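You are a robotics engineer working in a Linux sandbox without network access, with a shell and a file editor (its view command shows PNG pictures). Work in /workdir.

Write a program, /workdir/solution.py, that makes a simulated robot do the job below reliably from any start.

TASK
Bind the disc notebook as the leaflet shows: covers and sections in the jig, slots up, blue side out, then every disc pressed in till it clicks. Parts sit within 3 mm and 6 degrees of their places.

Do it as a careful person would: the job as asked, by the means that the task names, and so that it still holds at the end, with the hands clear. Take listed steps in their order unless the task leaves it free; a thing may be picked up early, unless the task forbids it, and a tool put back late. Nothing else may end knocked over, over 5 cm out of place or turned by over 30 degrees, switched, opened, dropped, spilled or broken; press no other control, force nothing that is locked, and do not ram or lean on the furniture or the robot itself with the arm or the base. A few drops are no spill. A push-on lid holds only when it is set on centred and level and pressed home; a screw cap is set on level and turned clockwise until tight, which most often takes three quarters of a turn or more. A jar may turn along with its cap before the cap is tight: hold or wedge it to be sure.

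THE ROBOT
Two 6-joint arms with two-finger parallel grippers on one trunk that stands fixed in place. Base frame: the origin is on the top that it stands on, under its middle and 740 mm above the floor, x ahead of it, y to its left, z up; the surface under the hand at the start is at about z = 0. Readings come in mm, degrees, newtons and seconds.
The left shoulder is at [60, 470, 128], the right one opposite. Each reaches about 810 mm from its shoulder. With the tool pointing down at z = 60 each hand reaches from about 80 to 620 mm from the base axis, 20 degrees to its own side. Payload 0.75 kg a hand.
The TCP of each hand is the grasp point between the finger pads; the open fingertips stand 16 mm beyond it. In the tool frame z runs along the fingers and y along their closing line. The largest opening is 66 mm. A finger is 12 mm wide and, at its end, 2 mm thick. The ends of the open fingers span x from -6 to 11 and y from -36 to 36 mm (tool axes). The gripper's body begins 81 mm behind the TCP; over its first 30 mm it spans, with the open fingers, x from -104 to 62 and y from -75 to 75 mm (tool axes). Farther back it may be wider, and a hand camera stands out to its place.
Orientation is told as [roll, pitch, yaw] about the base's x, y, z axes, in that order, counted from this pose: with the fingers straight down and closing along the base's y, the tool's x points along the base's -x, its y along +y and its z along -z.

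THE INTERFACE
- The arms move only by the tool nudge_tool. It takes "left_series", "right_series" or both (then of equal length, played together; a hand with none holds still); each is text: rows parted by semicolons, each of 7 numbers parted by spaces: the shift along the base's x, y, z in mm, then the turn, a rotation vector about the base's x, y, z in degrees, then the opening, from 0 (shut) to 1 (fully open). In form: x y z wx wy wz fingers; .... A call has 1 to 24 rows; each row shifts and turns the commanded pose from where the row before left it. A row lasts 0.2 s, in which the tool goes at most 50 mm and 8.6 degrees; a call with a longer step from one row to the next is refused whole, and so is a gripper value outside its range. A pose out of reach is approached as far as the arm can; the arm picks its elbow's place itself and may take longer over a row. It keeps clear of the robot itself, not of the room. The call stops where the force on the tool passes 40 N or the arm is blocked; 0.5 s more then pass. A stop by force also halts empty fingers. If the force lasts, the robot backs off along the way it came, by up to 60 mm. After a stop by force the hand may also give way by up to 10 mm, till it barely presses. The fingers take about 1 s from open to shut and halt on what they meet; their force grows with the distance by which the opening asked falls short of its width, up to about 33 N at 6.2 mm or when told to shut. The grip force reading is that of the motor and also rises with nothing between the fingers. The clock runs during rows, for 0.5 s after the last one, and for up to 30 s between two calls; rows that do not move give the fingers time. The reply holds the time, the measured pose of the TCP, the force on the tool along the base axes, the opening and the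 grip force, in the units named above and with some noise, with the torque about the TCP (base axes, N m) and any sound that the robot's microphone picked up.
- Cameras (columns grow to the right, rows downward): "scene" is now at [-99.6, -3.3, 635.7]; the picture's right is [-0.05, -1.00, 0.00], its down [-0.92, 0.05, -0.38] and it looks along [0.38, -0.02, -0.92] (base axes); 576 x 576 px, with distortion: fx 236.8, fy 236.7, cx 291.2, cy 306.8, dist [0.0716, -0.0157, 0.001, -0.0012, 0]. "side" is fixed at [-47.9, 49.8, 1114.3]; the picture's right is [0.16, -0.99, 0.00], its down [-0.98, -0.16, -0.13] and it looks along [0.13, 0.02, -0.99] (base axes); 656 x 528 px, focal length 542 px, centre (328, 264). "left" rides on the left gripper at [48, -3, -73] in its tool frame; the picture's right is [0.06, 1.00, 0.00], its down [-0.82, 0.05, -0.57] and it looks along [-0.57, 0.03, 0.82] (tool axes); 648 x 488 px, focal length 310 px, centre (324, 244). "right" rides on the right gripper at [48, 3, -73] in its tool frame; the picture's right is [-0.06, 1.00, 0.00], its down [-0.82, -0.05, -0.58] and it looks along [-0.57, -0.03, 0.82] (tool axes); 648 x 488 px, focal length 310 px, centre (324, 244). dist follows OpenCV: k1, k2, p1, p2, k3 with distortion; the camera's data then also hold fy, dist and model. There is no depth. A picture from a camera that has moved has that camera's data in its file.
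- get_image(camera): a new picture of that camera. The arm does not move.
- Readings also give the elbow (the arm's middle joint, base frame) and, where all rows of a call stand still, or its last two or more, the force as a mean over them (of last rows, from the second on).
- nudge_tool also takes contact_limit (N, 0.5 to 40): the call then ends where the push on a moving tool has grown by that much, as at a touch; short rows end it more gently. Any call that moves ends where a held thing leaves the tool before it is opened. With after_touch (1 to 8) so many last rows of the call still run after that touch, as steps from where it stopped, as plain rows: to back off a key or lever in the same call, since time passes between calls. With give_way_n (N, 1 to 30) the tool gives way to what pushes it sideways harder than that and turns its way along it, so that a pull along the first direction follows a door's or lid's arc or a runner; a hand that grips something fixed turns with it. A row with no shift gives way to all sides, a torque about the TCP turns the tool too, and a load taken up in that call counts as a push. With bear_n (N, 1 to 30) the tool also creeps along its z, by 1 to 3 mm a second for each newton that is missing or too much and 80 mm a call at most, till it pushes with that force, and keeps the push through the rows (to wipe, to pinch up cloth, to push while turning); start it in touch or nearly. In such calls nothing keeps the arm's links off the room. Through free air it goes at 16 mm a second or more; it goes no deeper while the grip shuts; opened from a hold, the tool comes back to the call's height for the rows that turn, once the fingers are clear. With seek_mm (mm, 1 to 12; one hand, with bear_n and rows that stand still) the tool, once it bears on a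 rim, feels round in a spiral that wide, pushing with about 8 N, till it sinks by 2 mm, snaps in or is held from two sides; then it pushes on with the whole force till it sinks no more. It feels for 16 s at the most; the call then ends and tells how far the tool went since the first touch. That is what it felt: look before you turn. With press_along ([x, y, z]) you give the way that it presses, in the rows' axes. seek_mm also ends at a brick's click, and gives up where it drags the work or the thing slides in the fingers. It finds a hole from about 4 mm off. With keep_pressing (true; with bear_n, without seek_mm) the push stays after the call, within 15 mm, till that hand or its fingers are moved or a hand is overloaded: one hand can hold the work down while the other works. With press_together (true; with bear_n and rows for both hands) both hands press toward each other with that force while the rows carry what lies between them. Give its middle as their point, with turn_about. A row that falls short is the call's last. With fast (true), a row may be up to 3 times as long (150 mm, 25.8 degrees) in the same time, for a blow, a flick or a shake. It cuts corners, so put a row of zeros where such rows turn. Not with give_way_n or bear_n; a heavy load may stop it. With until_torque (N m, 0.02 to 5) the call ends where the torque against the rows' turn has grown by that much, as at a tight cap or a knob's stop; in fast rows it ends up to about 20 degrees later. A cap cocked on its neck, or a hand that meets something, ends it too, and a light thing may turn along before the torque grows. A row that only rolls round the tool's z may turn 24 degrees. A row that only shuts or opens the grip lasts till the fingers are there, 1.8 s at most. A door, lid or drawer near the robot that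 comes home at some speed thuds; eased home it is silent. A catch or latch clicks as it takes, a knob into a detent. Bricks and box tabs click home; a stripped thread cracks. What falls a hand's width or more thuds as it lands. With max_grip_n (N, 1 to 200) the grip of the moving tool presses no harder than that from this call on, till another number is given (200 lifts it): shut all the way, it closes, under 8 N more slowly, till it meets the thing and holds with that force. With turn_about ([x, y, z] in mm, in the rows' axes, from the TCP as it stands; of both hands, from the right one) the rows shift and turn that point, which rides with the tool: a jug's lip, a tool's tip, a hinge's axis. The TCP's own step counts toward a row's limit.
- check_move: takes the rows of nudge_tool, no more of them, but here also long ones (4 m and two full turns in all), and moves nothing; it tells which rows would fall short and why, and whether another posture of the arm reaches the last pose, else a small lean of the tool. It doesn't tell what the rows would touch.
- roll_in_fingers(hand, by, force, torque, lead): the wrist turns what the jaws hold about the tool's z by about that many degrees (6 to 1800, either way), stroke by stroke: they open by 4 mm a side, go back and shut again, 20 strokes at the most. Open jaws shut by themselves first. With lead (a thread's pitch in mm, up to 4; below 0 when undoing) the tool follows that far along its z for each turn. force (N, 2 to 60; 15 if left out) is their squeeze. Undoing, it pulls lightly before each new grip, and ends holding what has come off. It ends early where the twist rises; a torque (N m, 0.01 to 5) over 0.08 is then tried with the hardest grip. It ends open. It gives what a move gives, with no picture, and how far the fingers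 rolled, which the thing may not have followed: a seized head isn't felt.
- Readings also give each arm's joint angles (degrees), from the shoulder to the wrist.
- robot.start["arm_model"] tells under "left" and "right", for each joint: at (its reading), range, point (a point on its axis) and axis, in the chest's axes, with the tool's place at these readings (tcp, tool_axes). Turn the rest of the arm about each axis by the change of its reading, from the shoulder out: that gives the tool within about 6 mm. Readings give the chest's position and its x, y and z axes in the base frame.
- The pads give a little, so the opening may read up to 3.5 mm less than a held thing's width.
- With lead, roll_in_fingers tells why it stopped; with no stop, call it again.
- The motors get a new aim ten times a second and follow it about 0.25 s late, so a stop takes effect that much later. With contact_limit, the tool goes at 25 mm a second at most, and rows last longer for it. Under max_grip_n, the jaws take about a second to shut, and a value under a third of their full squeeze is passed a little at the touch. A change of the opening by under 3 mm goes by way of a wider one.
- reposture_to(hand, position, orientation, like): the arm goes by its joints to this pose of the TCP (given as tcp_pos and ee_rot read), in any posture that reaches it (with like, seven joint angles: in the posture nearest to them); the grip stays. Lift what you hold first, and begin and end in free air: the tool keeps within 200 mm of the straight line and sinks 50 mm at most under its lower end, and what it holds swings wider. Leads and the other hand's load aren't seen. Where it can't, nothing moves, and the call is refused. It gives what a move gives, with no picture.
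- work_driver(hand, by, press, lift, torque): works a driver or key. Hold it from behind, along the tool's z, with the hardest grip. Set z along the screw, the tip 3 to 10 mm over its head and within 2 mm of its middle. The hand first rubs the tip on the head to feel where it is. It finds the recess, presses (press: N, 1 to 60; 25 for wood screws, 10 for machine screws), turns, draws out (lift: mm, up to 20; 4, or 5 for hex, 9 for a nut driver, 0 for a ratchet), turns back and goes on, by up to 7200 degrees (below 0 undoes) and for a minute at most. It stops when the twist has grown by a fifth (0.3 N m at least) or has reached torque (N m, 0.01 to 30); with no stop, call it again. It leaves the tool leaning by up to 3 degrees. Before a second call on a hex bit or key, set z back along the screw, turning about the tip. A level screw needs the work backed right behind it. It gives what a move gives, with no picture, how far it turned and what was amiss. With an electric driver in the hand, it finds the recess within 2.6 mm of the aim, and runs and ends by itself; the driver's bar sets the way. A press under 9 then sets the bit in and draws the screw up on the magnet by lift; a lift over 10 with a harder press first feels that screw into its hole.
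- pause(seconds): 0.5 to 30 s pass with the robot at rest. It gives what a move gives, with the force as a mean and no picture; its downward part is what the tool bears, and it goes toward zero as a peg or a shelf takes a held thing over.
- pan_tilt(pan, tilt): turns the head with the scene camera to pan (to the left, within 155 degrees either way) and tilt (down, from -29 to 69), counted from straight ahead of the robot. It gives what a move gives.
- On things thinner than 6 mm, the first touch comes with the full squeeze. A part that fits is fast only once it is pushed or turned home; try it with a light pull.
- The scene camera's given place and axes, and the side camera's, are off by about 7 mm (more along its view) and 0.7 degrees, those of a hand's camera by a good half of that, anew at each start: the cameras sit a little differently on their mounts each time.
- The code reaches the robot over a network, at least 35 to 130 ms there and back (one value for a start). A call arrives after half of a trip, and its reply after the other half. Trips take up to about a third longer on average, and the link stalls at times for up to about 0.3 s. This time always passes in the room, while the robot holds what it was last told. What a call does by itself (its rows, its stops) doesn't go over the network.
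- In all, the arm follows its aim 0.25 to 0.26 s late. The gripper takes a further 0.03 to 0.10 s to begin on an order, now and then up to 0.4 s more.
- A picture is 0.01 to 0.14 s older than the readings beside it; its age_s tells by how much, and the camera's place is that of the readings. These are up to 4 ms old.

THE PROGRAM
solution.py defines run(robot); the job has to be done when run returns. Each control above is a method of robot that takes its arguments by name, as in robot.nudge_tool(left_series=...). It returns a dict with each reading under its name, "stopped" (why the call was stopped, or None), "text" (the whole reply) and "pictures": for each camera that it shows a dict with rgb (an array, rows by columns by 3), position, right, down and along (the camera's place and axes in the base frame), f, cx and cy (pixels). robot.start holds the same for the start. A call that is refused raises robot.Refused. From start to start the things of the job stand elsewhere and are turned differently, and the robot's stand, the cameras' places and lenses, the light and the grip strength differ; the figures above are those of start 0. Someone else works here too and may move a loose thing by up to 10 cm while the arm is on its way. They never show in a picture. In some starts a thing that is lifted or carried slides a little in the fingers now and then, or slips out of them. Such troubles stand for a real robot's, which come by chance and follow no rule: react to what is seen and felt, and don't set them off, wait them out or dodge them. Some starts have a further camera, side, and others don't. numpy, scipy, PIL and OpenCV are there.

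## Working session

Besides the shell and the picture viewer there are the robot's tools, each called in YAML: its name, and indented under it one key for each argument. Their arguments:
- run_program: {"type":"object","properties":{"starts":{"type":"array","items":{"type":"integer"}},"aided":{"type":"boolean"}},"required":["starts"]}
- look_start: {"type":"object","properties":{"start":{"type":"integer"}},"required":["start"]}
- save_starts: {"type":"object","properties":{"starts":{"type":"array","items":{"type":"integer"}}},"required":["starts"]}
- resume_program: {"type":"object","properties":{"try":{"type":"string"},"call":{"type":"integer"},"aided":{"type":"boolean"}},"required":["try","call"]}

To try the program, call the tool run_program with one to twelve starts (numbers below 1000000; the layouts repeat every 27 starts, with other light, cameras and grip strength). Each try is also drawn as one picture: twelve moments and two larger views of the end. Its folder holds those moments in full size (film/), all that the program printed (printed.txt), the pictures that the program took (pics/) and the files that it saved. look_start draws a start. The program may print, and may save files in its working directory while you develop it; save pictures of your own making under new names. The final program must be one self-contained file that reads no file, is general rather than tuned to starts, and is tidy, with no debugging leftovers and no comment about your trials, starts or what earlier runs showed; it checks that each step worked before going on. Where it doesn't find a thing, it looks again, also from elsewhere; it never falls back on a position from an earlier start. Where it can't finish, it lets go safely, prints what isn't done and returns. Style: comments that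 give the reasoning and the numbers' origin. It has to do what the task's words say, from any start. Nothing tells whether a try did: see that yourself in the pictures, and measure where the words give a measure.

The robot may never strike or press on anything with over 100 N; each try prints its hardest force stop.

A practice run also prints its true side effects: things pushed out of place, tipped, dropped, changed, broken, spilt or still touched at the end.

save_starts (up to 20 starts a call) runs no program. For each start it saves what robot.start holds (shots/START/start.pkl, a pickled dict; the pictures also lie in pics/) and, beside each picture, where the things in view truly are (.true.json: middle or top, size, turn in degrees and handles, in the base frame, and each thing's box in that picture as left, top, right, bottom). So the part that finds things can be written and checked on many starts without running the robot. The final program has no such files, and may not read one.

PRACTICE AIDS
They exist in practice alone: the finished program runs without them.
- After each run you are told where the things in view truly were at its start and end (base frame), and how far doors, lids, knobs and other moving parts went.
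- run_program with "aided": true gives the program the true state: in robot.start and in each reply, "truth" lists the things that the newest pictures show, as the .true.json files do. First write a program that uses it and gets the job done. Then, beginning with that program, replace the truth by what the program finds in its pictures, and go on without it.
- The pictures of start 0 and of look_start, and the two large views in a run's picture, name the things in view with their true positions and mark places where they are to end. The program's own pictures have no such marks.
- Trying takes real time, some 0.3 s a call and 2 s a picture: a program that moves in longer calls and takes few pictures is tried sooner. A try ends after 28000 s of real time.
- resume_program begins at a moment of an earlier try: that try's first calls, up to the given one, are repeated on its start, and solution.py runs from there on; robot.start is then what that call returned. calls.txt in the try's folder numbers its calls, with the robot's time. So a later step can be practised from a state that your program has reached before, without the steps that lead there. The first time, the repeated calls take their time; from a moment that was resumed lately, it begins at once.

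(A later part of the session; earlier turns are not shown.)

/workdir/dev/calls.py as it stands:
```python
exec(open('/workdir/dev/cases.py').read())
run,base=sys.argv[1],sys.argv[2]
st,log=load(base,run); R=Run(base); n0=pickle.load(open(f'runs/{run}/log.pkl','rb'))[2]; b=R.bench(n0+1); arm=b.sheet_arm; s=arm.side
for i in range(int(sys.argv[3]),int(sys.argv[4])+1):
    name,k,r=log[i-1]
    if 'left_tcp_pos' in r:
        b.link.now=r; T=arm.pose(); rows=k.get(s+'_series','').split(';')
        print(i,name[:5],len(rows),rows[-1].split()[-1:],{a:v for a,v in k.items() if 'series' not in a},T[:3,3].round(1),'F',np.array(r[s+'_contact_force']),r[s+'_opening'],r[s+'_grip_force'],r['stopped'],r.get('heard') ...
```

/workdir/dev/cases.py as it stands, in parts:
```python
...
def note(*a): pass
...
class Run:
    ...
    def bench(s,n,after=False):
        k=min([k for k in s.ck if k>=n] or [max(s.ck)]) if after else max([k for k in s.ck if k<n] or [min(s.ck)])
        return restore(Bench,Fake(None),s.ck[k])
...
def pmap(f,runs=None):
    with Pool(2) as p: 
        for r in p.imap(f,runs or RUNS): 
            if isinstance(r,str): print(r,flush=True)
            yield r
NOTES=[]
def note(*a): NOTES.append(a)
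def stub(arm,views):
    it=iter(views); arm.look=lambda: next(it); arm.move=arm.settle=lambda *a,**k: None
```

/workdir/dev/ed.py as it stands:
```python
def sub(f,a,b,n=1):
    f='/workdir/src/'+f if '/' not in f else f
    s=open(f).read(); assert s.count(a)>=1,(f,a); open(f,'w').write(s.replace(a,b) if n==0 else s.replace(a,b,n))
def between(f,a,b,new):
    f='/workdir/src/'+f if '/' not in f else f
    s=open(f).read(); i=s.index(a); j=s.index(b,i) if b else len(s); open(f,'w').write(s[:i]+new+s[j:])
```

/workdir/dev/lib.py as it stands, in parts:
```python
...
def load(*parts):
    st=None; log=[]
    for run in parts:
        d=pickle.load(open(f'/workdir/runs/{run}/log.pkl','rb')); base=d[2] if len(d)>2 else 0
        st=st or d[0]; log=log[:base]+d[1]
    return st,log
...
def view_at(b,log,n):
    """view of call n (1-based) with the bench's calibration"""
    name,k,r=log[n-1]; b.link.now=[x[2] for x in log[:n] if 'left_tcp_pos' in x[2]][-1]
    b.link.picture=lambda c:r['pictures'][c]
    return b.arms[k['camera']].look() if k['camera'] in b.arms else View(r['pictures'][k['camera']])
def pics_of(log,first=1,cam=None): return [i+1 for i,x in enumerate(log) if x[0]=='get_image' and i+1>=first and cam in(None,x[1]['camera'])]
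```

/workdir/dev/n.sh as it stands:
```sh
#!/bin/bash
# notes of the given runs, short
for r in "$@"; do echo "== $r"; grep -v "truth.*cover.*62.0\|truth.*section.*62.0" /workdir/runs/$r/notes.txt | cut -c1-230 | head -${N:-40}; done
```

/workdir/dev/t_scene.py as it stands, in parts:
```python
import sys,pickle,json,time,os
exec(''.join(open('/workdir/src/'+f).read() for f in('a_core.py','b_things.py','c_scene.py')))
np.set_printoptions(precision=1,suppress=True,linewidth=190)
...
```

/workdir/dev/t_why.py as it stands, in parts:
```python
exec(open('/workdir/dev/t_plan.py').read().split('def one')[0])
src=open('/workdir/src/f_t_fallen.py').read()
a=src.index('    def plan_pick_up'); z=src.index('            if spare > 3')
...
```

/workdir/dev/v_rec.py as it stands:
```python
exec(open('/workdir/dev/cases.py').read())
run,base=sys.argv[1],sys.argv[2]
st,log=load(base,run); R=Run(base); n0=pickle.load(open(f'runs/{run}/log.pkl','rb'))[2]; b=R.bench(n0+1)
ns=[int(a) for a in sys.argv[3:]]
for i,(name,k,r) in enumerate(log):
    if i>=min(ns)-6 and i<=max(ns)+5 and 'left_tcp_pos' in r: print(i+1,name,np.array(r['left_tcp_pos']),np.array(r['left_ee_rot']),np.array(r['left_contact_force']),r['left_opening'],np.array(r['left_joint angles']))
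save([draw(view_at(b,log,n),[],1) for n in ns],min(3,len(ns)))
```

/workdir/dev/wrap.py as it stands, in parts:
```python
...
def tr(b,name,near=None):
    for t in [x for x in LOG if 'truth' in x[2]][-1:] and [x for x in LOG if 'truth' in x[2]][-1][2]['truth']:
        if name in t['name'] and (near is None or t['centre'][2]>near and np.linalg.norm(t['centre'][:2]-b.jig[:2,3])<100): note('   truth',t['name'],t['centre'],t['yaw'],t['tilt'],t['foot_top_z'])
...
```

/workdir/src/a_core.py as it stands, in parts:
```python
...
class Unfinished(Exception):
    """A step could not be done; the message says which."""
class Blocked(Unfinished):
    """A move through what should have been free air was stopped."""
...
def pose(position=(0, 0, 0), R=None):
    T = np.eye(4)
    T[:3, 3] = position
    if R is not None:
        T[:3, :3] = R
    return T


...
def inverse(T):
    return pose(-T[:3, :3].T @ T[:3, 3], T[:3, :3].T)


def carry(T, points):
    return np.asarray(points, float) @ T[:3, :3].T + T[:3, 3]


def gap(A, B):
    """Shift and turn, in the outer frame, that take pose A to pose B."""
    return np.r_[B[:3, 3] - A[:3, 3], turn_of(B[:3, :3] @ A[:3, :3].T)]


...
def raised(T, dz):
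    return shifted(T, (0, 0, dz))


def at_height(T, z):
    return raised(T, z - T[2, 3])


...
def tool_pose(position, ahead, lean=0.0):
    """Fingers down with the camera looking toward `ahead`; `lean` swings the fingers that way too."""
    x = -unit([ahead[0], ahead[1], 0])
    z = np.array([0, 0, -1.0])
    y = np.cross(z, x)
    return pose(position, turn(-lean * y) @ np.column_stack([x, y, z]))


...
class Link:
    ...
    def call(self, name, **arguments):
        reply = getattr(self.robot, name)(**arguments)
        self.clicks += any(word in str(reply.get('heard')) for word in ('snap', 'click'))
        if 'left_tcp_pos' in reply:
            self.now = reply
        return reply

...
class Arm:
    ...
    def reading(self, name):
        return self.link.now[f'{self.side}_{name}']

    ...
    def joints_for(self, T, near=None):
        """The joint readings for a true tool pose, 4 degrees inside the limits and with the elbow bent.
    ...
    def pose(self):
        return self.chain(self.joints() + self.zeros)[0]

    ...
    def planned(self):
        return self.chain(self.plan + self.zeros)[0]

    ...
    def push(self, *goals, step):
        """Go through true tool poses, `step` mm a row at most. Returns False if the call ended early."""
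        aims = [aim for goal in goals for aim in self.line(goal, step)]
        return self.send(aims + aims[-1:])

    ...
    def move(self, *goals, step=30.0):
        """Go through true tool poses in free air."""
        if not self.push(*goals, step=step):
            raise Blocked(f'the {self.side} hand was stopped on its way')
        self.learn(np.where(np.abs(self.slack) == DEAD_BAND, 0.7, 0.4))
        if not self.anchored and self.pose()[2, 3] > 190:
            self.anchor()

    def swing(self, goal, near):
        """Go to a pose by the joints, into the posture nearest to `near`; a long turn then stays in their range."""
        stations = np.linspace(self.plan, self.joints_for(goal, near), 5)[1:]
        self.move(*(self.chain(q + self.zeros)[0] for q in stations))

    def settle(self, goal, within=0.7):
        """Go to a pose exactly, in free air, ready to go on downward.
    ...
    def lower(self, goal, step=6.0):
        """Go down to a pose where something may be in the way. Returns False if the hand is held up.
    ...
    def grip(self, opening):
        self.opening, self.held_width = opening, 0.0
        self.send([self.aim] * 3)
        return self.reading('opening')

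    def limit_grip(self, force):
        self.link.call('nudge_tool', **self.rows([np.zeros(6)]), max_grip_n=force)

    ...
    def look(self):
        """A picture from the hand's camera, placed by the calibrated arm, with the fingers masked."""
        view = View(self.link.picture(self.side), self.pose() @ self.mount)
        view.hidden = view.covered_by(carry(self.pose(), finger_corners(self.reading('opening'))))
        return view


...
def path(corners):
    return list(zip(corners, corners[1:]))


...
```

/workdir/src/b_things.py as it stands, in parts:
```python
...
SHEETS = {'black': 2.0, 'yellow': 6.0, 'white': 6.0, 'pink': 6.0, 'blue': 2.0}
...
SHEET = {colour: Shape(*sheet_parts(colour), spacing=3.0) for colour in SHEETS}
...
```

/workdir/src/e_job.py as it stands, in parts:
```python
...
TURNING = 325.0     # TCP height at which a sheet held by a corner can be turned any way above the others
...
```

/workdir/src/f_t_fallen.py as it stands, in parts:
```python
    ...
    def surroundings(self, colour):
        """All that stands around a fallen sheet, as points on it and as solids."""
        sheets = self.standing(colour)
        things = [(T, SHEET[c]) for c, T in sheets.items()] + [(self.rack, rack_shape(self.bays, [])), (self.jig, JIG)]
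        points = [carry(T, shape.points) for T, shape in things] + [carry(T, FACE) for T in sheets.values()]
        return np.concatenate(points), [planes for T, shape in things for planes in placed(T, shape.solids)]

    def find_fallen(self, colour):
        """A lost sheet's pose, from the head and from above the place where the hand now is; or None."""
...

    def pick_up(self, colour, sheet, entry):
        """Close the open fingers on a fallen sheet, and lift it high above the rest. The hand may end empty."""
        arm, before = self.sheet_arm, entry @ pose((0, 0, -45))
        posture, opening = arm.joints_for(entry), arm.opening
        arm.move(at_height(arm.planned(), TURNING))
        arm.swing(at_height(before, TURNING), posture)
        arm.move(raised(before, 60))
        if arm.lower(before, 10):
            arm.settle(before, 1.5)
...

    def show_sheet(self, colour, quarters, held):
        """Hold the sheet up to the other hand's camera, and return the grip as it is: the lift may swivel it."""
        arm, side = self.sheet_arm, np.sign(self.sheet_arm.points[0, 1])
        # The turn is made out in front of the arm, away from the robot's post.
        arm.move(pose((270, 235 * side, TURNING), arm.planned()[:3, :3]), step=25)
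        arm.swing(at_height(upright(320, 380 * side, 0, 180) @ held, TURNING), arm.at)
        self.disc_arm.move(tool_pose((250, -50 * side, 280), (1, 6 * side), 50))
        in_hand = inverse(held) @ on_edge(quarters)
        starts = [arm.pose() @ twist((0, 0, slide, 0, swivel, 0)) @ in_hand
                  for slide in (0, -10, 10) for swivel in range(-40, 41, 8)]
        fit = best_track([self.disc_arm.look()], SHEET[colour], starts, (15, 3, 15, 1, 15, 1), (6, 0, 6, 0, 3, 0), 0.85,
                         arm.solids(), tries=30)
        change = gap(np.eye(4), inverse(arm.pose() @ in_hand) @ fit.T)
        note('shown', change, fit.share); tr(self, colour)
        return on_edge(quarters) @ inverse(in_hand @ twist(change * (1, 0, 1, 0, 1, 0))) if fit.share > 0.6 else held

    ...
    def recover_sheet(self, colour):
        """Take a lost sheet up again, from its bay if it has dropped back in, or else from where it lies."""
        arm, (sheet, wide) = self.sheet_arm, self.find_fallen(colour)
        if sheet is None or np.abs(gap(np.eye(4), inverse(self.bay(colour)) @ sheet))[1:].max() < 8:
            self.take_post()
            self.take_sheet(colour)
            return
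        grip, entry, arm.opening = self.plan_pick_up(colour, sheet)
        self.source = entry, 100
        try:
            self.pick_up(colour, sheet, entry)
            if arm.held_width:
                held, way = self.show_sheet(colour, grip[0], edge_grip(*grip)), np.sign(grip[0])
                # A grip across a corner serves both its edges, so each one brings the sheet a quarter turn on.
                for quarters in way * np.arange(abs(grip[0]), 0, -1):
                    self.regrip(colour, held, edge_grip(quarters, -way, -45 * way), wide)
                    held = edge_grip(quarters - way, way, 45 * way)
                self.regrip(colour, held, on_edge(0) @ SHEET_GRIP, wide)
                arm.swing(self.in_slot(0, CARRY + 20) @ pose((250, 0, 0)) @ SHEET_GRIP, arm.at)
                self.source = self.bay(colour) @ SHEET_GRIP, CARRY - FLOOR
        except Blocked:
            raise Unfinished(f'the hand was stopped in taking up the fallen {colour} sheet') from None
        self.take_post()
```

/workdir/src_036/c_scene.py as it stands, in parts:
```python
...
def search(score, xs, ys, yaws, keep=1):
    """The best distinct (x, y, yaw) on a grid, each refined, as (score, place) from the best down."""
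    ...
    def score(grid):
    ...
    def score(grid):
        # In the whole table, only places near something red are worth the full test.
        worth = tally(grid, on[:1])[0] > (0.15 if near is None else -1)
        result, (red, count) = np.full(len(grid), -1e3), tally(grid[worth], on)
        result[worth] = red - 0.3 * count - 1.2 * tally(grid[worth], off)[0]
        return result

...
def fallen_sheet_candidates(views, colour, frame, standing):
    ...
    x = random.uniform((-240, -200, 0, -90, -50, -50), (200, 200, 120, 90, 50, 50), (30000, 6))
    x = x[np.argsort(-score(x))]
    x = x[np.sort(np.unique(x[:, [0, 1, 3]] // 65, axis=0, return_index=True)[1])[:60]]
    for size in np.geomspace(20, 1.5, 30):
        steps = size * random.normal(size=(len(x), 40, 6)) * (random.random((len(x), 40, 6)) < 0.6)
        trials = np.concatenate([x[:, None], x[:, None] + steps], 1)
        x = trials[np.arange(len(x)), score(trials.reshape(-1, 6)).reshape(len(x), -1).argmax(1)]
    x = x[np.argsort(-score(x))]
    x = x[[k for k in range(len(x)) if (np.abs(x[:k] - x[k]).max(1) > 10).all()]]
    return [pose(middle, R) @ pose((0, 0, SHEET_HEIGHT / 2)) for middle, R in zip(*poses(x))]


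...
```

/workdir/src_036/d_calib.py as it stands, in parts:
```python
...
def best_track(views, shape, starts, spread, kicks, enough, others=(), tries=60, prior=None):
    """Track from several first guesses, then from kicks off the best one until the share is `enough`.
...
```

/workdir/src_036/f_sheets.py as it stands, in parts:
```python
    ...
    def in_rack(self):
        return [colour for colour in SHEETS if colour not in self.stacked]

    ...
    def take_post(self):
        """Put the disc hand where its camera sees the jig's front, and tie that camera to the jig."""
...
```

resume_program:
  try: "033_start108"
  call: 204
  aided: true

```text
start 108: the program ran to its end; ended at 483 s after 78 calls; force stops 0; side effects: none; picture: runs/043_start108/film.png
truly, at the start (base frame, mm): black back cover middle [48.0, 201.0, 62.0], turned -86.0 degrees; yellow leaf section middle [94.0, 204.0, 62.0], turned -86.0 degrees; white leaf section middle [184.0, 210.0, 62.0], turned -86.0 degrees; pink leaf section middle [4.0, 198.0, 62.0], turned -86.0 degrees; blue front cover middle [140.0, 207.0, 62.0], turned -86.0 degrees; binding disc middle [72.0, -222.0, 32.0], turned -111.0 degrees; binding disc middle [58.0, -259.0, 32.0], turned -111.0 degrees; binding disc middle [43.0, -296.0, 32.0], turned -111.0 degrees; binding disc middle [29.0, -334.0, 32.0], turned -111.0 degrees; binding disc middle [130.0, -266.0, 32.0], turned -111.0 degrees; binding disc middle [116.0, -303.0, 32.0], turned -111.0 degrees; binding disc middle [101.0, -340.0, 32.0], turned -111.0 degrees; disc notebook leaflet middle [472.0, -106.0, 133.0], turned -105.0 degrees; pen pot middle [560.0, 470.0, 49.0], turned -90.0 degrees; left clip middle [540.0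, -453.0, 64.0], turned to -0.0 degrees (shut 0.0, open 100.0); disc stand middle [82.0, -290.0, 11.0], turned -111.0 degrees
truly, at the end (base frame, mm): black back cover middle [216.0, -50.0, 62.0], turned -90.0 degrees; yellow leaf section middle [212.0, -50.0, 62.0], turned -90.0 degrees; white leaf section middle [206.0, -50.0, 62.0], turned -90.0 degrees; pink leaf section middle [247.0, 196.0, 10.0], turned -87.0 degrees; blue front cover middle [140.0, 207.0, 62.0], turned -86.0 degrees; binding disc middle [72.0, -222.0, 32.0], turned -111.0 degrees; binding disc middle [58.0, -259.0, 32.0], turned -111.0 degrees; binding disc middle [43.0, -296.0, 32.0], turned -111.0 degrees; binding disc middle [29.0, -334.0, 32.0], turned -111.0 degrees; binding disc middle [130.0, -266.0, 32.0], turned -111.0 degrees; binding disc middle [116.0, -303.0, 32.0], turned -111.0 degrees; binding disc middle [101.0, -340.0, 32.0], turned -111.0 degrees; disc stand middle [82.0, -290.0, 11.0], turned -111.0 degrees; left clip middle [540.0, -453.0, 64.0], turned to -0.0 degrees (shut 0.0, open 100.0); box lid middle [560.0, -550.0, 78.0], turned -78.0 degrees; sheet rack middle [94.0, 204.0, 21.0], turned -86.0 degrees
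truly, parts that move: left clip turns from 0 (shut) to 100 (open) degrees: -0 at the start, -0 to -0 on the way, -0 at the end
resumed 033_start108 204 0.4000000000000057
The pink sheet slipped out of the hand.
[249] STOP stopped in row 5 (left hand): the held thing left the tool; the commanded pose is now the measured one
Traceback (most recent call last):
  File "solution.py", line 2081, in main
    b.place_sheet(colour); checkpoint(b,'in'); b.seat_sheet(colour); print('seated')
    ~~~~~~~~~~~~~^^^^^^^^
  File "solution.py", line 1520, in place_sheet
    (self.recover_sheet if lost else self.take_sheet)(colour)
    ~~~~~~~~~~~~~~~~~~~~~~~~~~~~~~~~~~~~~~~~~~~~~~~~~^^^^^^^^
  File "solution.py", line 1733, in recover_sheet
    grip, entry, arm.opening = self.plan_pick_up(colour, sheet)
                               ~~~~~~~~~~~~~~~~~^^^^^^^^^^^^^^^
  File "solution.py", line 1643, in plan_pick_up
    raise Unfinished(f'the {colour} sheet has fallen where the hand cannot take it')
<run_path>.Unfinished: the pink sheet has fallen where the hand cannot take it
```

resume_program:
  try: "033_start111"
  call: 102
  aided: true

```text
start 111: the program ran to its end; ended at 362 s after 108 calls; force stops 0; side effects: none; picture: runs/044_start111/film.png
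truly, at the start (base frame, mm): black back cover middle [149.0, 211.0, 62.0], turned -67.0 degrees; yellow leaf section middle [191.0, 229.0, 62.0], turned -67.0 degrees; white leaf section middle [275.0, 264.0, 62.0], turned -67.0 degrees; pink leaf section middle [108.0, 194.0, 62.0], turned -67.0 degrees; blue front cover middle [234.0, 247.0, 62.0], turned -67.0 degrees; binding disc middle [45.0, -199.0, 32.0], turned -72.0 degrees; binding disc middle [57.0, -237.0, 32.0], turned -72.0 degrees; binding disc middle [70.0, -275.0, 32.0], turned -72.0 degrees; binding disc middle [82.0, -313.0, 32.0], turned -72.0 degrees; binding disc middle [118.0, -196.0, 32.0], turned -72.0 degrees; binding disc middle [130.0, -234.0, 32.0], turned -72.0 degrees; binding disc middle [143.0, -272.0, 32.0], turned -72.0 degrees; disc notebook leaflet middle [393.0, -125.0, 133.0], turned -97.0 degrees; sheet rack middle [191.0, 229.0, 21.0], turned -67.0 degrees; disc stand middle [96.0, -245.0, 11.0], turned -72.0 degrees; left clip middle [539.0, -453.0, 64.0], turned to -0.0 degrees (shut 0.0, open 100.0)
truly, at the end (base frame, mm): black back cover middle [216.0, -50.0, 62.0], turned -90.0 degrees; yellow leaf section middle [210.0, -50.0, 62.0], turned -90.0 degrees; white leaf section middle [274.0, 264.0, 62.0], turned -68.0 degrees; pink leaf section middle [106.0, 195.0, 62.0], turned -68.0 degrees; blue front cover middle [234.0, 248.0, 62.0], turned -68.0 degrees; binding disc middle [45.0, -199.0, 32.0], turned -72.0 degrees; binding disc middle [57.0, -237.0, 32.0], turned -72.0 degrees; binding disc middle [70.0, -275.0, 32.0], turned -72.0 degrees; binding disc middle [82.0, -313.0, 32.0], turned -72.0 degrees; binding disc middle [118.0, -196.0, 32.0],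 turned -72.0 degrees; binding disc middle [130.0, -234.0, 32.0], turned -72.0 degrees; binding disc middle [143.0, -272.0, 32.0], turned -72.0 degrees; sheet rack middle [191.0, 230.0, 21.0], turned -68.0 degrees; left clip middle [539.0, -453.0, 64.0], turned to -0.0 degrees (shut 0.0, open 100.0); box lid middle [560.0, -550.0, 78.0], turned -78.0 degrees; disc stand middle [96.0, -245.0, 11.0], turned -72.0 degrees
truly, parts that move: left clip turns from 0 (shut) to 100 (open) degrees: -0 at the start, -0 to -0 on the way, -0 at the end
resumed 033_start111 102 0.19999999999998863
The yellow sheet slipped out of the hand.
seated
```

resume_program:
  try: "033_start112"
  call: 224
  aided: true

```text
start 112: the program ran to its end; ended at 573 s after 99 calls; force stops 0; side effects: none; picture: runs/045_start112/film.png
truly, at the start (base frame, mm): black back cover middle [77.0, 164.0, 62.0], turned -58.0 degrees; yellow leaf section middle [116.0, 189.0, 62.0], turned -58.0 degrees; white leaf section middle [193.0, 236.0, 62.0], turned -58.0 degrees; pink leaf section middle [40.0, 141.0, 62.0], turned -58.0 degrees; blue front cover middle [156.0, 213.0, 62.0], turned -58.0 degrees; binding disc middle [134.0, -246.0, 32.0], turned -99.0 degrees; binding disc middle [128.0, -286.0, 32.0], turned -99.0 degrees; binding disc middle [122.0, -325.0, 32.0], turned -99.0 degrees; binding disc middle [117.0, -365.0, 32.0], turned -99.0 degrees; binding disc middle [201.0, -276.0, 32.0], turned -99.0 degrees; binding disc middle [195.0, -316.0, 32.0], turned -99.0 degrees; binding disc middle [189.0, -355.0, 32.0], turned -99.0 degrees; disc stand middle [159.0, -310.0, 11.0], turned -99.0 degrees; left clip middle [540.0, -453.0, 64.0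], turned to -0.0 degrees (shut 0.0, open 100.0); pen pot middle [560.0, 470.0, 49.0], turned -90.0 degrees; disc notebook leaflet middle [455.0, -97.0, 133.0], turned -84.0 degrees
truly, at the end (base frame, mm): black back cover middle [214.0, -50.0, 62.0], turned -90.0 degrees; yellow leaf section middle [210.0, -50.0, 62.0], turned -90.0 degrees; white leaf section middle [204.0, -50.0, 62.0], turned -90.0 degrees; pink leaf section middle [198.0, -50.0, 62.0], turned -90.0 degrees; blue front cover middle [194.0, -50.0, 62.0], turned -90.0 degrees; binding disc middle [134.0, -246.0, 32.0], turned -99.0 degrees; binding disc middle [128.0, -286.0, 32.0], turned -99.0 degrees; binding disc middle [122.0, -325.0, 32.0], turned -99.0 degrees; binding disc middle [117.0, -365.0, 32.0], turned -99.0 degrees; binding disc middle [201.0, -276.0, 32.0], turned -99.0 degrees; binding disc middle [195.0, -316.0, 32.0], turned -99.0 degrees; binding disc middle [189.0, -355.0, 32.0], turned -99.0 degrees; disc stand middle [159.0, -310.0, 11.0], turned -99.0 degrees; left clip middle [540.0, -453.0, 64.0], turned to -0.0 degrees (shut 0.0, open 100.0); box lid middle [560.0, -550.0, 78.0], turned -78.0 degrees; pen pot middle [560.0, 470.0, 49.0], turned -90.0 degrees
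truly, parts that move: left clip turns from 0 (shut) to 100 (open) degrees: -0 at the start, -0 to -0 on the way, -0 at the end
resumed 033_start112 224 0.19999999999998863
The blue sheet slipped out of the hand.
seated
```

```bash
cd /workdir; N=24 dev/n.sh 042_start105 043_start108 044_start111 045_start112
```

```text
== 042_start105
[191] slipped
[216] fallen [154.37 192.64  81.14] [-0.53 -0.08  0.85] [0.76 0.72 0.38 0.45 0.36 0.39] [ 1.50 -0.02]
[216]    truth pink leaf section [158.0, 192.0, 82.0] -81.0 32 [38.0, 125.0]
[216] jolt [-1.11 -1.76 -0.23  0.18  0.12 -0.31] 0.7
[216] options 27
[218] plan 3.7 [  1.00   1.00 -15.00] 0 50 entry [155.12 270.78  66.21] [-0.38 -0.69 -0.61] 41.63 8.16 [  19.49   -8.90  153.48   60.04   64.98 -166.40]
[228] last look [ 1.02 -0.41 -0.07  0.52  0.21  0.30] 0.97
[233] taken [ 0.18 -0.87  1.77 -0.50  0.38  0.64] 28.5
[234]    truth pink leaf section [157.0, 192.0, 81.0] -81.0 33 [38.0, 125.0]
[237] missed 9.3
[240] lifted 41.4
[240]    truth pink leaf section [247.0, 238.0, 9.0] -84.0 83 [0.0, 19.0]
[243] post [ 1.35 -1.20 -0.89  0.02  0.10  0.18] 0.73
[266] fallen [209.92 -47.10  60.17] [ 0.01 -0.01  1.00] [0.71 0.71 0.46 0.71 0.95 0.44] [0.30 0.30]
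[266]    truth pink leaf section [247.0, 238.0, 9.0] -84.0 83 [0.0, 19.0]
[266] jolt [-2.15  1.96 -0.31 -0.28  0.06 -0.18] 0.79
[266] options 0
Traceback (most recent call last):
  File "solution.py", line 2058, in run
    try: main(r)
         ~~~~^^^
  File "solution.py", line 2081, in main
    b.place_sheet(colour); checkpoint(b,'in'); b.seat_sheet(colour); print('seated')
    ~~~~~~~~~~~~~^^^^^^^^
== 043_start108
[204] slipped
[229] fallen [240.71 209.24  25.10] [ 0.90  0.05 -0.44] [0.85 0.83 0.41 0.29 0.43 0.86] [ 1.28 -0.05]
[229]    truth pink leaf section [239.0, 206.0, 25.0] -87.0 116 [0.0, 49.0]
[229] jolt [-0.22  0.73  0.19  0.09 -0.16  0.23] 0.84
[229] options 36
[231] plan 3.52 [ 1.00  1.00 15.00] 0 -50 entry [213.47 285.78  41.32] [-0.06 -0.63 -0.78] 41.63 6.94 [ 19.83 -12.91 154.44  61.55  45.11  -8.04]
[242] last look [-1.62  0.95 -2.16  0.18  0.27 -0.17] 0.96
[247] taken [ 0.54 -0.61  1.53 -0.36  0.52  0.80] 26.9
[248]    truth pink leaf section [239.0, 206.0, 25.0] -87.0 116 [0.0, 49.0]
[249] STOP stopped in row 5 (left hand): the held thing left the tool; the commanded pose is now the measured one
[251] missed 16.4
[254] lifted 41.3
[254]    truth pink leaf section [247.0, 196.0, 10.0] -87.0 98 [0.0, 20.0]
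[258] post [ 0.56 -0.61  0.00  0.04  0.01  0.02] 0.72
[280] fallen [248.98 199.41   9.32] [ 0.99  0.06 -0.13] [0.76 0.75 0.36 0.31 0.26 0.50] [ 1.61 -0.03]
[280]    truth pink leaf section [247.0, 196.0, 10.0] -87.0 98 [0.0, 20.0]
[280] jolt [-0.03  0.30  0.33  0.10 -0.18 -0.15] 0.79
[280] options 0
Traceback (most recent call last):
  File "solution.py", line 2058, in run
    try: main(r)
         ~~~~^^^
  File "solution.py", line 2081, in main
    b.place_sheet(colour); checkpoint(b,'in'); b.seat_sheet(colour); print('seated')
== 044_start111
[102] slipped
[127] fallen [182.94 146.92  58.86] [-0.81 -0.43  0.40] [0.59 0.52 0.32 0.25 0.39 0.40] [ 1.45 -0.04]
[127]    truth yellow leaf section [180.0, 147.0, 60.0] -71.0 66 [6.0, 114.0]
[127] jolt [ 0.76  1.04  0.63  0.21 -0.17 -0.06] 0.59
[127] options 101
[129] plan 0.66 [  1.00   0.00 -15.00] 0 30 entry [154.75 212.61  90.07] [ 0.21 -0.55 -0.81] 32.7 10.5 [ 71.30 -28.66 152.38  -4.98  20.96 -63.81]
[139] last look [-0.21 -0.04  0.13 -0.61  0.08  0.16] 0.99
[144] taken [ 1.83  0.15  0.31 -0.27  0.25  0.59] 17.3
[145]    truth yellow leaf section [180.0, 147.0, 59.0] -71.0 66 [6.0, 113.0]
[149] lifted 5.3
[149]    truth yellow leaf section [170.0, 171.0, 171.0] -71.0 76 [87.0, 255.0]
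[155] shown [-10.09   1.68 -13.10  -0.11 -13.18  -0.03] 0.99
[155]    truth yellow leaf section [301.0, 381.0, 248.0] -180.0 103 [150.0, 346.0]
[157] spot [300.00 480.00] 180.0 1.0
[160] stood [ 0.78  1.23 -0.48  0.07 -0.33  0.52] [-1.6, 1.2, 17.8]
[161]    truth yellow leaf section [293.0, 482.0, 89.0] 98.0 90 [0.0, 178.0]
[165] regripped 5.5
[165]    truth yellow leaf section [293.0, 481.0, 89.0] 96.0 90 [0.0, 178.0]
[168] spot [360.00 480.00] 135.0 1.0
[171] stood [ 5.67  3.62  4.45 -0.26 -1.64  1.25] [-5.8, 2.8, 25.1]
[172]    truth yellow leaf section [361.0, 486.0, 50.0] -44.0 3 [0.0, 100.0]
[176] regripped 5.3
[176]    truth yellow leaf section [356.0, 481.0, 50.0] -45.0 0 [0.0, 100.0]
[180] post [-0.19 -1.31 -0.72  0.04  0.30 -0.02] 0.72
== 045_start112
[224] slipped
[249] fallen [239.12 161.32  49.87] [0.56 0.23 0.80] [0.71 0.70 0.70 0.71 0.36 0.44] [ 1.82 -0.04]
[249] jolt [ 0.78 -0.57 -0.94 -0.14  0.16  0.02] 0.92
[249] options 171
[251] plan -0.91 [0.00 1.00 0.00] 0 -20 entry [228.39 222.75  89.39] [-0.31 -0.05 -0.95] 24.23 21.5 [ 46.40   2.20 116.98  14.98  73.51 -18.82]
[261] last look [ 0.34  1.26  2.88 -0.15  0.49 -0.00] 0.86
[266] taken [-3.28 -1.25  0.69 -0.20  0.72 -0.04] 5.5
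[267]    truth blue front cover [233.0, 160.0, 54.0] -60.0 31 [6.0, 103.0]
[271] lifted 1.3
[271]    truth blue front cover [243.0, 167.0, 193.0] -58.0 18 [137.0, 249.0]
[276] shown [-5.13 -1.90  3.33 -0.45  1.81 -0.04] 0.99
[276]    truth blue front cover [316.0, 383.0, 289.0] 0.0 2 [236.0, 343.0]
[278] spot [300.00 440.00] 180.0 1.0
[281] stood [-0.03 -0.20 -1.01  0.00 -0.11  0.15] [-3.9, -0.8, 17.7]
[282]    truth blue front cover [292.0, 440.0, 50.0] 0.0 0 [0.0, 100.0]
[286] regripped 1.3
[286]    truth blue front cover [293.0, 439.0, 50.0] 0.0 0 [0.0, 100.0]
[291] post [ 2.29 -3.62 -2.59 -0.21  0.08  0.04] 0.65
[293] in hand [ 5.78  0.18 -1.56  0.23  0.39  0.48] 0.95
[300] in hand [-0.34  0.46  0.53 -0.07 -0.26  0.58] 0.88
[305] lowered [0.77 1.07 0.15 0.10 0.07 0.11] [0.2, 0.2, 2.8]
[307] CHECKPOINT in wall 450 sim 532.6
[315] pinch 21.8 [ 0.18  0.31 -1.51 -0.08 -0.05  0.10]
[318] seated 1.45 114.85 0.83 True
```

```bash
cd /workdir; python3 dev/calls.py 042_start105 033_start105 230 239;  python3 dev/calls.py 043_start108 033_start108 244 253; python3 dev/v_rec.py 042_start105 033_start105 228 234 >/dev/null; cp pics/z.png pics/z1.png; python3 dev/v_rec.py 043_start108 033_start108 242 248 > /dev/null; python3 -c "
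import cv2,numpy as np
cv2.imwrite('pics/z.png',np.vstack([cv2.imread('pics/z1.png'),cv2.imread('pics/z.png')]))"
```

```text
230 nudge 6 ['0.631'] {} [166.20 292.10  85.10] F [0.90 1.40 2.70] 41.7 0.0 None None
231 nudge 6 ['0.631'] {} [160.00 281.50  77.20] F [2.00 0.00 3.20] 41.7 0.0 None None
232 nudge 6 ['0.631'] {} [154.60 271.80  68.20] F [1.60 1.10 3.40] 41.7 0.0 None None
233 nudge 3 ['0.000'] {} [155.70 270.20  68.60] F [0.30 0.10 3.10] 28.5 10.0 None None
235 nudge 18 ['0.000'] {} [153.30 272.60 209.50] F [ 1.10  0.90 -5.30] 9.6 10.3 None None
236 nudge 1 ['0.000'] {'max_grip_n': 200} [152.80 272.80 209.90] F [-1.60 -0.90 -4.20] 9.3 20.7 None None
237 nudge 3 ['0.000'] {} [152.80 273.00 210.00] F [ 0.50 -1.50 -4.20] 9.3 21.1 None None
238 nudge 3 ['0.631'] {} [152.20 273.20 211.00] F [ 1.70  0.30 -1.30] 41.4 0.1 None None
239 nudge 8 ['0.631'] {} [169.50 303.70 234.60] F [-4.60 -1.40 -3.40] 41.4 0.0 None None
244 nudge 6 ['0.631'] {} [215.60 305.00  64.50] F [0.80 0.70 2.80] 42.1 0.0 None None
245 nudge 6 ['0.631'] {} [214.00 296.80  51.90] F [1.00 0.70 4.20] 42.1 0.0 None None
246 nudge 6 ['0.631'] {} [212.10 287.70  40.20] F [0.50 0.70 3.10] 42.1 0.1 None None
247 nudge 3 ['0.000'] {} [212.80 286.20  41.30] F [1.30 0.60 2.20] 26.9 8.1 None None
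249 nudge 18 ['0.000'] {} [216.40 285.50  61.00] F [0.40 0.30 4.50] 17.6 10.4 stopped in row 5 (left hand): the held thing left the tool; the commanded pose is now the measured one None
250 nudge 1 ['0.000'] {'max_grip_n': 200} [218.00 284.90  61.50] F [ 0.30 -1.40  2.80] 16.4 28.7 None None
251 nudge 3 ['0.000'] {} [218.10 284.90  61.50] F [ 0.90 -0.50  3.40] 16.4 28.5 None None
252 nudge 3 ['0.631'] {} [216.60 286.70  59.80] F [ 1.40 -0.30  0.70] 41.3 0.0 None None
253 nudge 8 ['0.631'] {} [221.50 313.70  99.70] F [-0.20 -0.80 -4.50] 41.3 0.1 None None
```

View /workdir/pics/z.png

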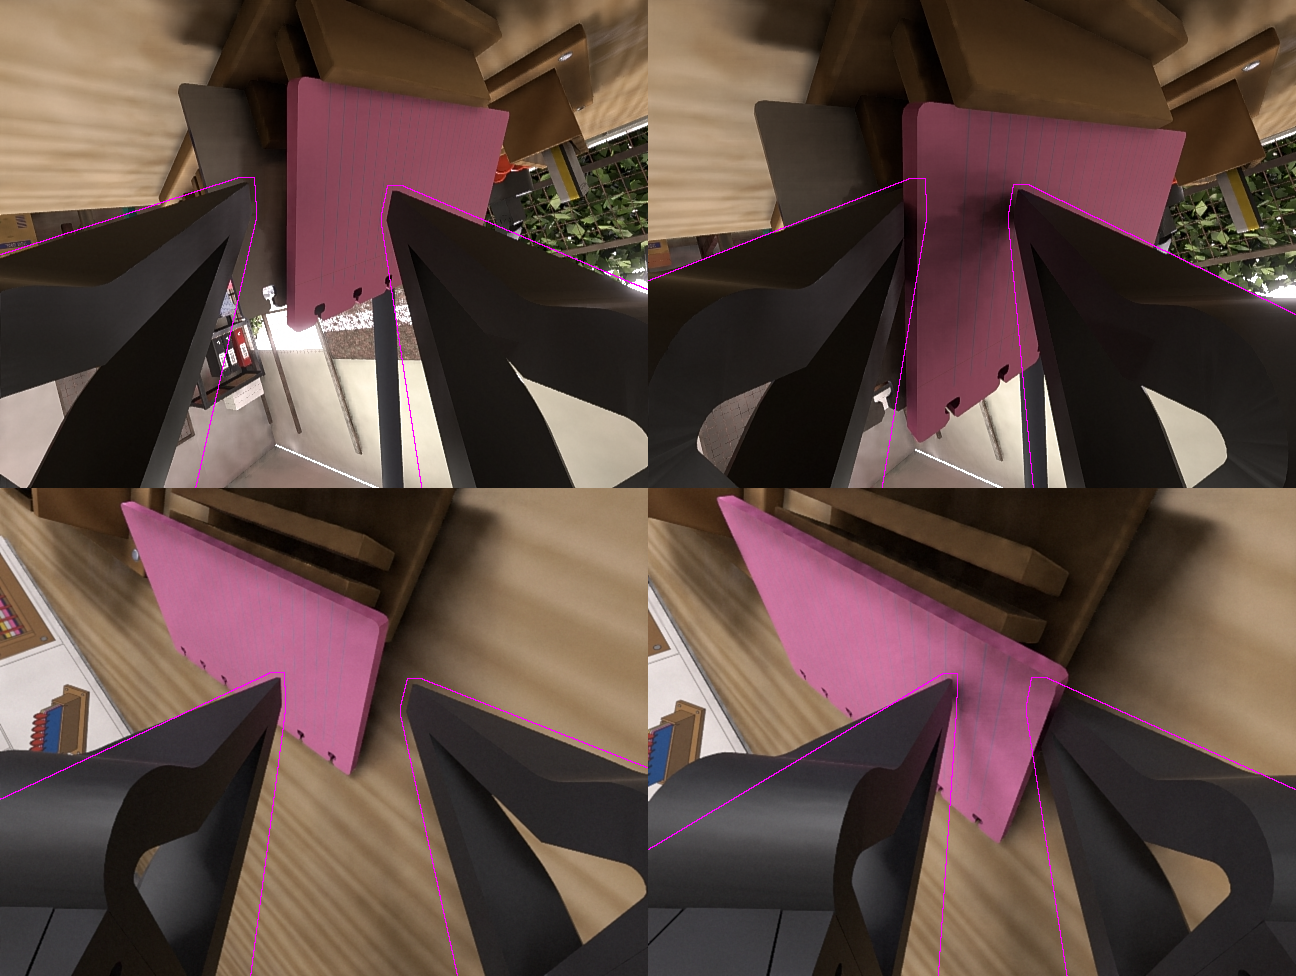

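```bash
cd /workdir; grep -l -i "slip\|left the tool" runs/0[012]*/printed.txt runs/03[012]*/printed.txt runs/0[012]*/notes.txt 2>/dev/null | while read f; do echo "$f: $(grep -i -B1 'slip\|left the tool' $f | cut -c1-140 | head -4 | tr '\n' '|')"; done; grep -h "in hand" runs/02*/notes.txt | python3 -c "
import sys,re,numpy as np
A=np.array([[float(x) for x in re.findall(r'-?\d+\.\d+',l)][:7] for l in sys.stdin]); print(len(A),(np.abs(A[:,2])>5).sum(),(np.abs(A[:,4])>3).sum()); print(A[(np.abs(A[:,2])>6)|(np.abs(A[:,4])>3)][:20])"
```

```text
runs/020_start4/printed.txt: [63] STOP stopped in row 7 (left hand): the held thing left the tool; the commanded pose is now the measured one|--|  File "solution.py", line 242, in send|    raise Slipped|
runs/020_start5/printed.txt: [353] STOP stopped in row 8 (right hand): the held thing left the tool; the commanded pose is now the measured one|--|  File "solution.py", line 242, in send|    raise Slipped|
runs/020_start9/printed.txt: [402] STOP stopped in row 20 (right hand): the held thing left the tool; the commanded pose is now the measured one|--|  File "solution.py", line 242, in send|    raise Slipped|
runs/022_start28/printed.txt: [167] STOP stopped in row 9 (left hand): the held thing left the tool; the commanded pose is now the measured one|
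runs/023_start1001/printed.txt: [144] STOP stopped in row 1 (left hand): the held thing left the tool; the commanded pose is now the measured one|
runs/029_start4044/printed.txt: [131] STOP stopped in row 8 (left hand): the held thing left the tool; the commanded pose is now the measured one|
runs/032_start6017/printed.txt: The pink sheet slipped out of the hand.|
runs/020_start4/notes.txt: [61] taken [ 0.01  1.81 -0.26 -0.31  0.26 -0.40] 1.9|[63] STOP stopped in row 7 (left hand): the held thing left the tool; the commanded pose is now the measured one|--|  File "solution.py", line 242, in send|
runs/020_start5/notes.txt: [352] press [ 5.84  3.10 14.11] [2.5, 9.7, 19.4]|[353] STOP stopped in row 8 (right hand): the held thing left the tool; the commanded pose is now the measured one|--|  File "solution.py", line 242, in send|
runs/020_start9/notes.txt: [400] slid [ 0.00 12.00  0.00] [ 0.65 -3.51 -0.15 -0.41 -0.21 -0.57] [-0.1, -8.0, 2.8]|[402] STOP stopped in row 20 (right hand): the held thing left the tool; the commanded pose is now the measured one|--|  File "solution.py", line 242, in send|
runs/022_start28/notes.txt: [166] taken [ 0.33  0.08 -1.34  0.14 -0.26  0.33] 5.2|[167] STOP stopped in row 9 (left hand): the held thing left the tool; the commanded pose is now the measured one|[167] slipped|
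runs/023_start1001/notes.txt: [142] taken [-1.07 -0.97 -0.52  0.06  0.38 -0.17] 5.1|[143] slipped|[144] STOP stopped in row 1 (left hand): the held thing left the tool; the commanded pose is now the measured one|
runs/029_start4044/notes.txt: [130] taken [-1.90 -1.39 -0.16  0.16  0.17 -0.14] 5.2|[131] STOP stopped in row 8 (left hand): the held thing left the tool; the commanded pose is now the measured one|[132] slipped|
814 18 3
[[-2.070e+00 -8.400e-01 -8.200e+00 -3.100e-01 -2.400e-01  3.700e-01
   8.100e-01]
 [-3.530e+00  2.000e-02  1.188e+01  8.100e-01 -3.470e+00  4.200e-01
   6.800e-01]
 [-1.000e-02  1.300e-01  6.750e+00 -1.470e+00 -1.900e+00  9.900e-01
   5.300e-01]
 [-2.570e+00  8.600e-01 -9.440e+00  5.600e-01 -4.300e-01 -9.000e-02
   9.100e-01]
 [-2.040e+00  6.900e-01 -9.390e+00  4.000e-02 -6.800e-01  2.900e-01
   9.000e-01]
 [-3.280e+00 -1.400e-01 -6.170e+00  2.000e-02 -2.540e+00 -2.000e-02
   9.200e-01]
 [-1.500e-01  2.900e-01 -1.398e+01 -3.200e-01 -1.110e+00  1.200e-01
   8.100e-01]
 [-1.560e+00  1.140e+00 -6.770e+00 -1.000e-02 -9.100e-01  2.900e-01
   8.900e-01]
 [ 3.300e+00 -2.600e-01 -4.290e+00  8.500e-01  3.450e+00  5.100e-01
   9.800e-01]
 [ 5.590e+00  3.000e-02 -7.070e+00  4.500e-01  1.020e+00  8.000e-02
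   9.600e-01]
 [ 3.860e+00  9.000e-02 -3.490e+00  4.700e-01  5.910e+00  1.500e-01
   1.000e+00]
 [-9.000e-02  1.000e-01 -6.340e+00  2.400e-01 -1.990e+00  4.200e-01
   1.000e+00]]
```

```bash
cd /workdir; python3 - <<'EOF'
exec(open('dev/ed.py').read())
f='f_t_fallen.py'
between(f,'    def pick_up','    def show_sheet','''    def close_in(self, colour, sheet, entry):
        """Bring the open fingers round the edge of a fallen sheet. Returns whether they got there."""
        arm, before = self.sheet_arm, entry @ pose((0, 0, -45))
        posture = arm.joints_for(entry)
        arm.move(at_height(arm.planned(), TURNING))
        arm.swing(at_height(before, TURNING), posture)
        arm.move(raised(before, 60))
        if not arm.lower(before, 10):
            return False
        arm.settle(before, 1.5)
        # The calibration holds less well for a tipped hand, so its own camera has the last word.
        fit = best_track([arm.look()], SHEET[colour], [sheet], (5, 5, 5, 2, 2, 2), (4, 4, 4, 1, 1, 1), 0.85,
                         self.surroundings(colour)[1], tries=30, prior=sheet)
        note('last look', gap(sheet, fit.T), fit.share)
        if fit.share > 0.5 and arm.lower(fit.T @ inverse(sheet) @ entry):
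            return True
        arm.move(before, step=10)
        return False

    def lift_out(self, colour):
        """Shut the fingers on a fallen sheet and lift it high above the rest. The hand may end empty."""
        arm = self.sheet_arm
        # A hard grip on a sheet that lies askew between the pads would lever the rack aside.
        arm.limit_grip(10)
        arm.grip(0)
        note('taken', arm.reading('opening'))
        for goal in raised(arm.planned(), 130), at_height(arm.planned(), TURNING):
            # The robot may take the sheet's turning into line for its loss, and stop the call.
            lifted = any(arm.push(goal, step=12) for _ in range(3))
            arm.limit_grip(200)
            if not lifted:
                arm.held_width = min(arm.reading('opening'), SHEETS[colour])
                raise Blocked('the sheet is caught')
        if arm.grip(0) > 0.6:
            arm.held_width = min(arm.reading('opening'), SHEETS[colour])
        arm.look(); note('lifted', arm.reading('opening')); tr(self, colour)

''')
sub(f,'''            self.pick_up(colour, sheet, entry)
''','''            if self.close_in(colour, sheet, entry):
                self.lift_out(colour)
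''')
sub(f,'''            if not lifted:
                arm.held_width = min(arm.reading('opening'), SHEETS[colour])
                raise Blocked('the sheet is caught')
''','''            if not lifted:
                break
''')
sub(f,'''        self.take_post()
''' if False else '''        except Blocked:
            raise Unfinished(f'the hand was stopped in taking up the fallen {colour} sheet') from None
        self.take_post()''','''        except Blocked:
            raise Unfinished(f'the hand was stopped in taking up the fallen {colour} sheet') from None
        self.take_post()''')
EOF
cat > dev/t_find.py <<'EOF'
exec(open('/workdir/dev/cases.py').read())
BASES={}
def cases():
    out=[]
    for d in sorted(glob.glob('/workdir/runs/0*')):
        run=os.path.basename(d)
        if int(run[:3])<37 or not os.path.exists(d+'/notes.txt'): continue
        out+=[(run,int(m.group(1))) for m in re.finditer(r'\[(\d+)\] fallen',open(d+'/notes.txt').read())]
    return out
def setup(case):
    run,n=case; base=pickle.load(open(f'/workdir/runs/{run}/log.pkl','rb'))[2]
    if base:
        src=re.search(r'resumed (\S+)',open(f'/workdir/runs/{run}/printed.txt').read()).group(1); st,log=load(src,run); R=Run(src); b=R.bench(base+1)
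    else: st,log=load(run); b=Run(run).bench(n)
    ps=[k for k in pics_of(log) if k<=n]; w=max(k for k in ps if log[k-1][1]['camera']=='scene')
    wide=view_at(b,log,w); views=[view_at(b,log,k) for k in ps if k>w]
    colour=b.in_rack()[0]
    t=[x for l in log[:n] if 'truth' in l[2] for x in l[2]['truth'] if colour in x['name']]
    return b,log,wide,views,colour,t[-1] if t else None
def one(case):
    b,log,wide,views,colour,t=setup(case); arm=b.sheet_arm; NOTES.clear(); t0=time.time()
    stub(arm,views); arm.clears=lambda T,it=iter(range(99)): next(it)<len(views); b.park=lambda a:None; b.head_views=lambda:iter([wide])
    arm.plan=arm.joints_for(b.rack@tool_pose((0,0,200),(-1,0)))
    globals()['tr']=lambda *a:None
    S,_=b.find_fallen(colour)
    c=None if S is None else carry(S,(0,0,-50))
    return f'{case} {colour} {time.time()-t0:.0f}s truth {t and t["centre"]} {t and t["tilt"]} found {c} '+' '.join(str(np.round(x,2)) if not isinstance(x,str) else x for n in NOTES if n[0]!='jolt' for x in n[:1]+n[2:])
if __name__=='__main__': list(pmap(one,[c for c in cases() if len(sys.argv)<2 or c[0][:3] in sys.argv[1:]]))
EOF
python3 - <<'EOF'
exec(open('/workdir/dev/ed.py').read())
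sub('c_scene.py',"    x = x[[k for k in range(len(x)) if (np.abs(x[:k] - x[k]).max(1) > 10).all()]]\n","    x = x[[k for k in range(len(x)) if (np.abs(x[:k] - x[k]).max(1) > 10).all()]]\n    note('scores', 0, score(x)[:6].round())\n")
EOF
time python3 dev/t_find.py | cut -c1-250
```

```text
('037_start101', 98) black 11s truth [111.0, 249.0, 67.0] 61 found [115.22 250.25  68.45] scores [96.00 96.00 95.00 95.00 94.00 94.00] fallen [-0.87 -0.02  0.49] [0.60 0.84 0.61 0.84 0.60 0.48] [1.33 0.04]
('038_start101', 98) black 10s truth [111.0, 249.0, 67.0] 61 found [115.57 250.57  70.19] scores [98.00 98.00 98.00 98.00 92.00 90.00] fallen [-0.87 -0.02  0.49] [0.49 0.57 0.58 0.49 0.88 0.86] [1.34 0.04]
('038_start101', 169) black 8s truth [264.0, 513.0, 89.0] 90 found [373.70  51.30   8.20] scores [57.00 57.00 56.00 56.00 56.00 56.00] fallen [ 0.18 -0.98  0.09] [0.62 0.64 0.45 0.46 0.45 0.36] [-0.14 -0.02]
('039_start102', 125) yellow 8s truth [100.0, 219.0, 45.0] 90 found [103.86 222.05  44.74] scores [165.00 165.00 165.00 100.00 100.00  97.00] fallen [-1.00 -0.01  0.00] [0.70 0.66 0.68 0.40 0.39 0.41] [ 1.80 -0.03]
('039_start102', 174) yellow 7s truth [104.0, 210.0, 45.0] 90 found [108.22 213.62  44.60] scores [172.00 172.00 104.00 102.00  23.00  13.00] fallen [-1.00  0.03 -0.01] [0.72 0.73 0.38 0.31 0.57 0.82] [-0.03  1.74]
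('039_start102', 226) yellow 7s truth [104.0, 226.0, 45.0] 90 found [108.21 229.18  45.14] scores [166.00 166.00  62.00  61.00  60.00  24.00] fallen [-1.00  0.01  0.01] [0.76 0.76 0.36 0.48 0.66 0.62] [-0.02  1.80]
('039_start102', 274) yellow 7s truth [105.0, 214.0, 45.0] 90 found [108.75 217.27  44.58] scores [171.00 171.00  23.00  13.00  13.00] fallen [-1.00  0.01 -0.01] [0.73 0.73 0.55 0.78 0.78] [1.80 0.00]
('039_start102', 325) yellow 8s truth [104.0, 229.0, 45.0] 90 found [107.75 232.79  45.53] scores [165.00 165.00 100.00  87.00  61.00  23.00] fallen [-1.00  0.00 -0.00] [0.69 0.71 0.43 0.36 0.57 0.48] [0.03 1.78]
('040_start102', 125) yellow 9s truth [100.0, 219.0, 45.0] 90 found [104.24 222.91  44.95] scores [165.00 165.00 165.00 102.00 102.00  95.00] fallen [-1.00 -0.01  0.00] [0.69 0.69 0.70 0.47 0.46 0.30] [0.03 1.80]
('041_start101', 98) black 11s truth [111.0, 249.0, 67.0] 61 found [114.47 249.88  66.50] scores [95.00 95.00 95.00 95.00 89.00 88.00] fallen [-0.87 -0.03  0.49] [0.95 0.67 0.68 0.94 0.95 0.95] [1.33 0.03]
('042_start105', 216) pink 8s truth [158.0, 192.0, 82.0] 32 found [154.37 192.64  81.14] scores [96.00 88.00 88.00 71.00 69.00 68.00] fallen [-0.53 -0.08  0.85] [0.76 0.56 0.39 0.31 0.36 0.37] [ 1.50 -0.02]
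('042_start105', 266) pink 7s truth [247.0, 238.0, 9.0] 83 found [209.70 -47.91  48.65] scores [189.00 189.00  28.00  27.00  15.00  12.00] fallen [0.00 0.03 1.00] [0.72 0.70 0.95 0.82 0.45 0.44] [0.30 0.30]
('043_start108', 229) pink 7s truth [239.0, 206.0, 25.0] 116 found [240.64 209.22  25.13] scores [165.00 164.00 139.00 124.00 119.00  28.00] fallen [ 0.89  0.05 -0.44] [0.83 0.85 0.76 0.29 0.39 0.88] [-0.05  1.24]
('043_start108', 280) pink 8s truth [247.0, 196.0, 10.0] 98 found [248.98 199.42   9.35] scores [189.00 189.00 137.00 127.00  27.00  26.00] fallen [ 0.99  0.06 -0.14] [0.76 0.75 0.37 0.42 0.69 0.63] [ 1.61 -0.03]
('044_start111', 127) yellow 10s truth [180.0, 147.0, 60.0] 66 found [182.80 147.81  59.57] scores [141.00 141.00 129.00 127.00 125.00  77.00] fallen [-0.81 -0.44  0.40] [0.56 0.52 0.38 0.43 0.39 0.29] [ 1.28 -0.04]
('045_start112', 249) blue 7s truth [234.0, 162.0, 52.0] 38 found [239.00 161.24  49.98] scores [158.00 157.00 150.00 150.00 144.00  85.00] fallen [0.56 0.23 0.80] [0.69 0.71 0.71 0.69 0.44 0.49] [-0.04  1.82]
real	1m7.882s
user	2m6.063s
sys	0m4.881s
```

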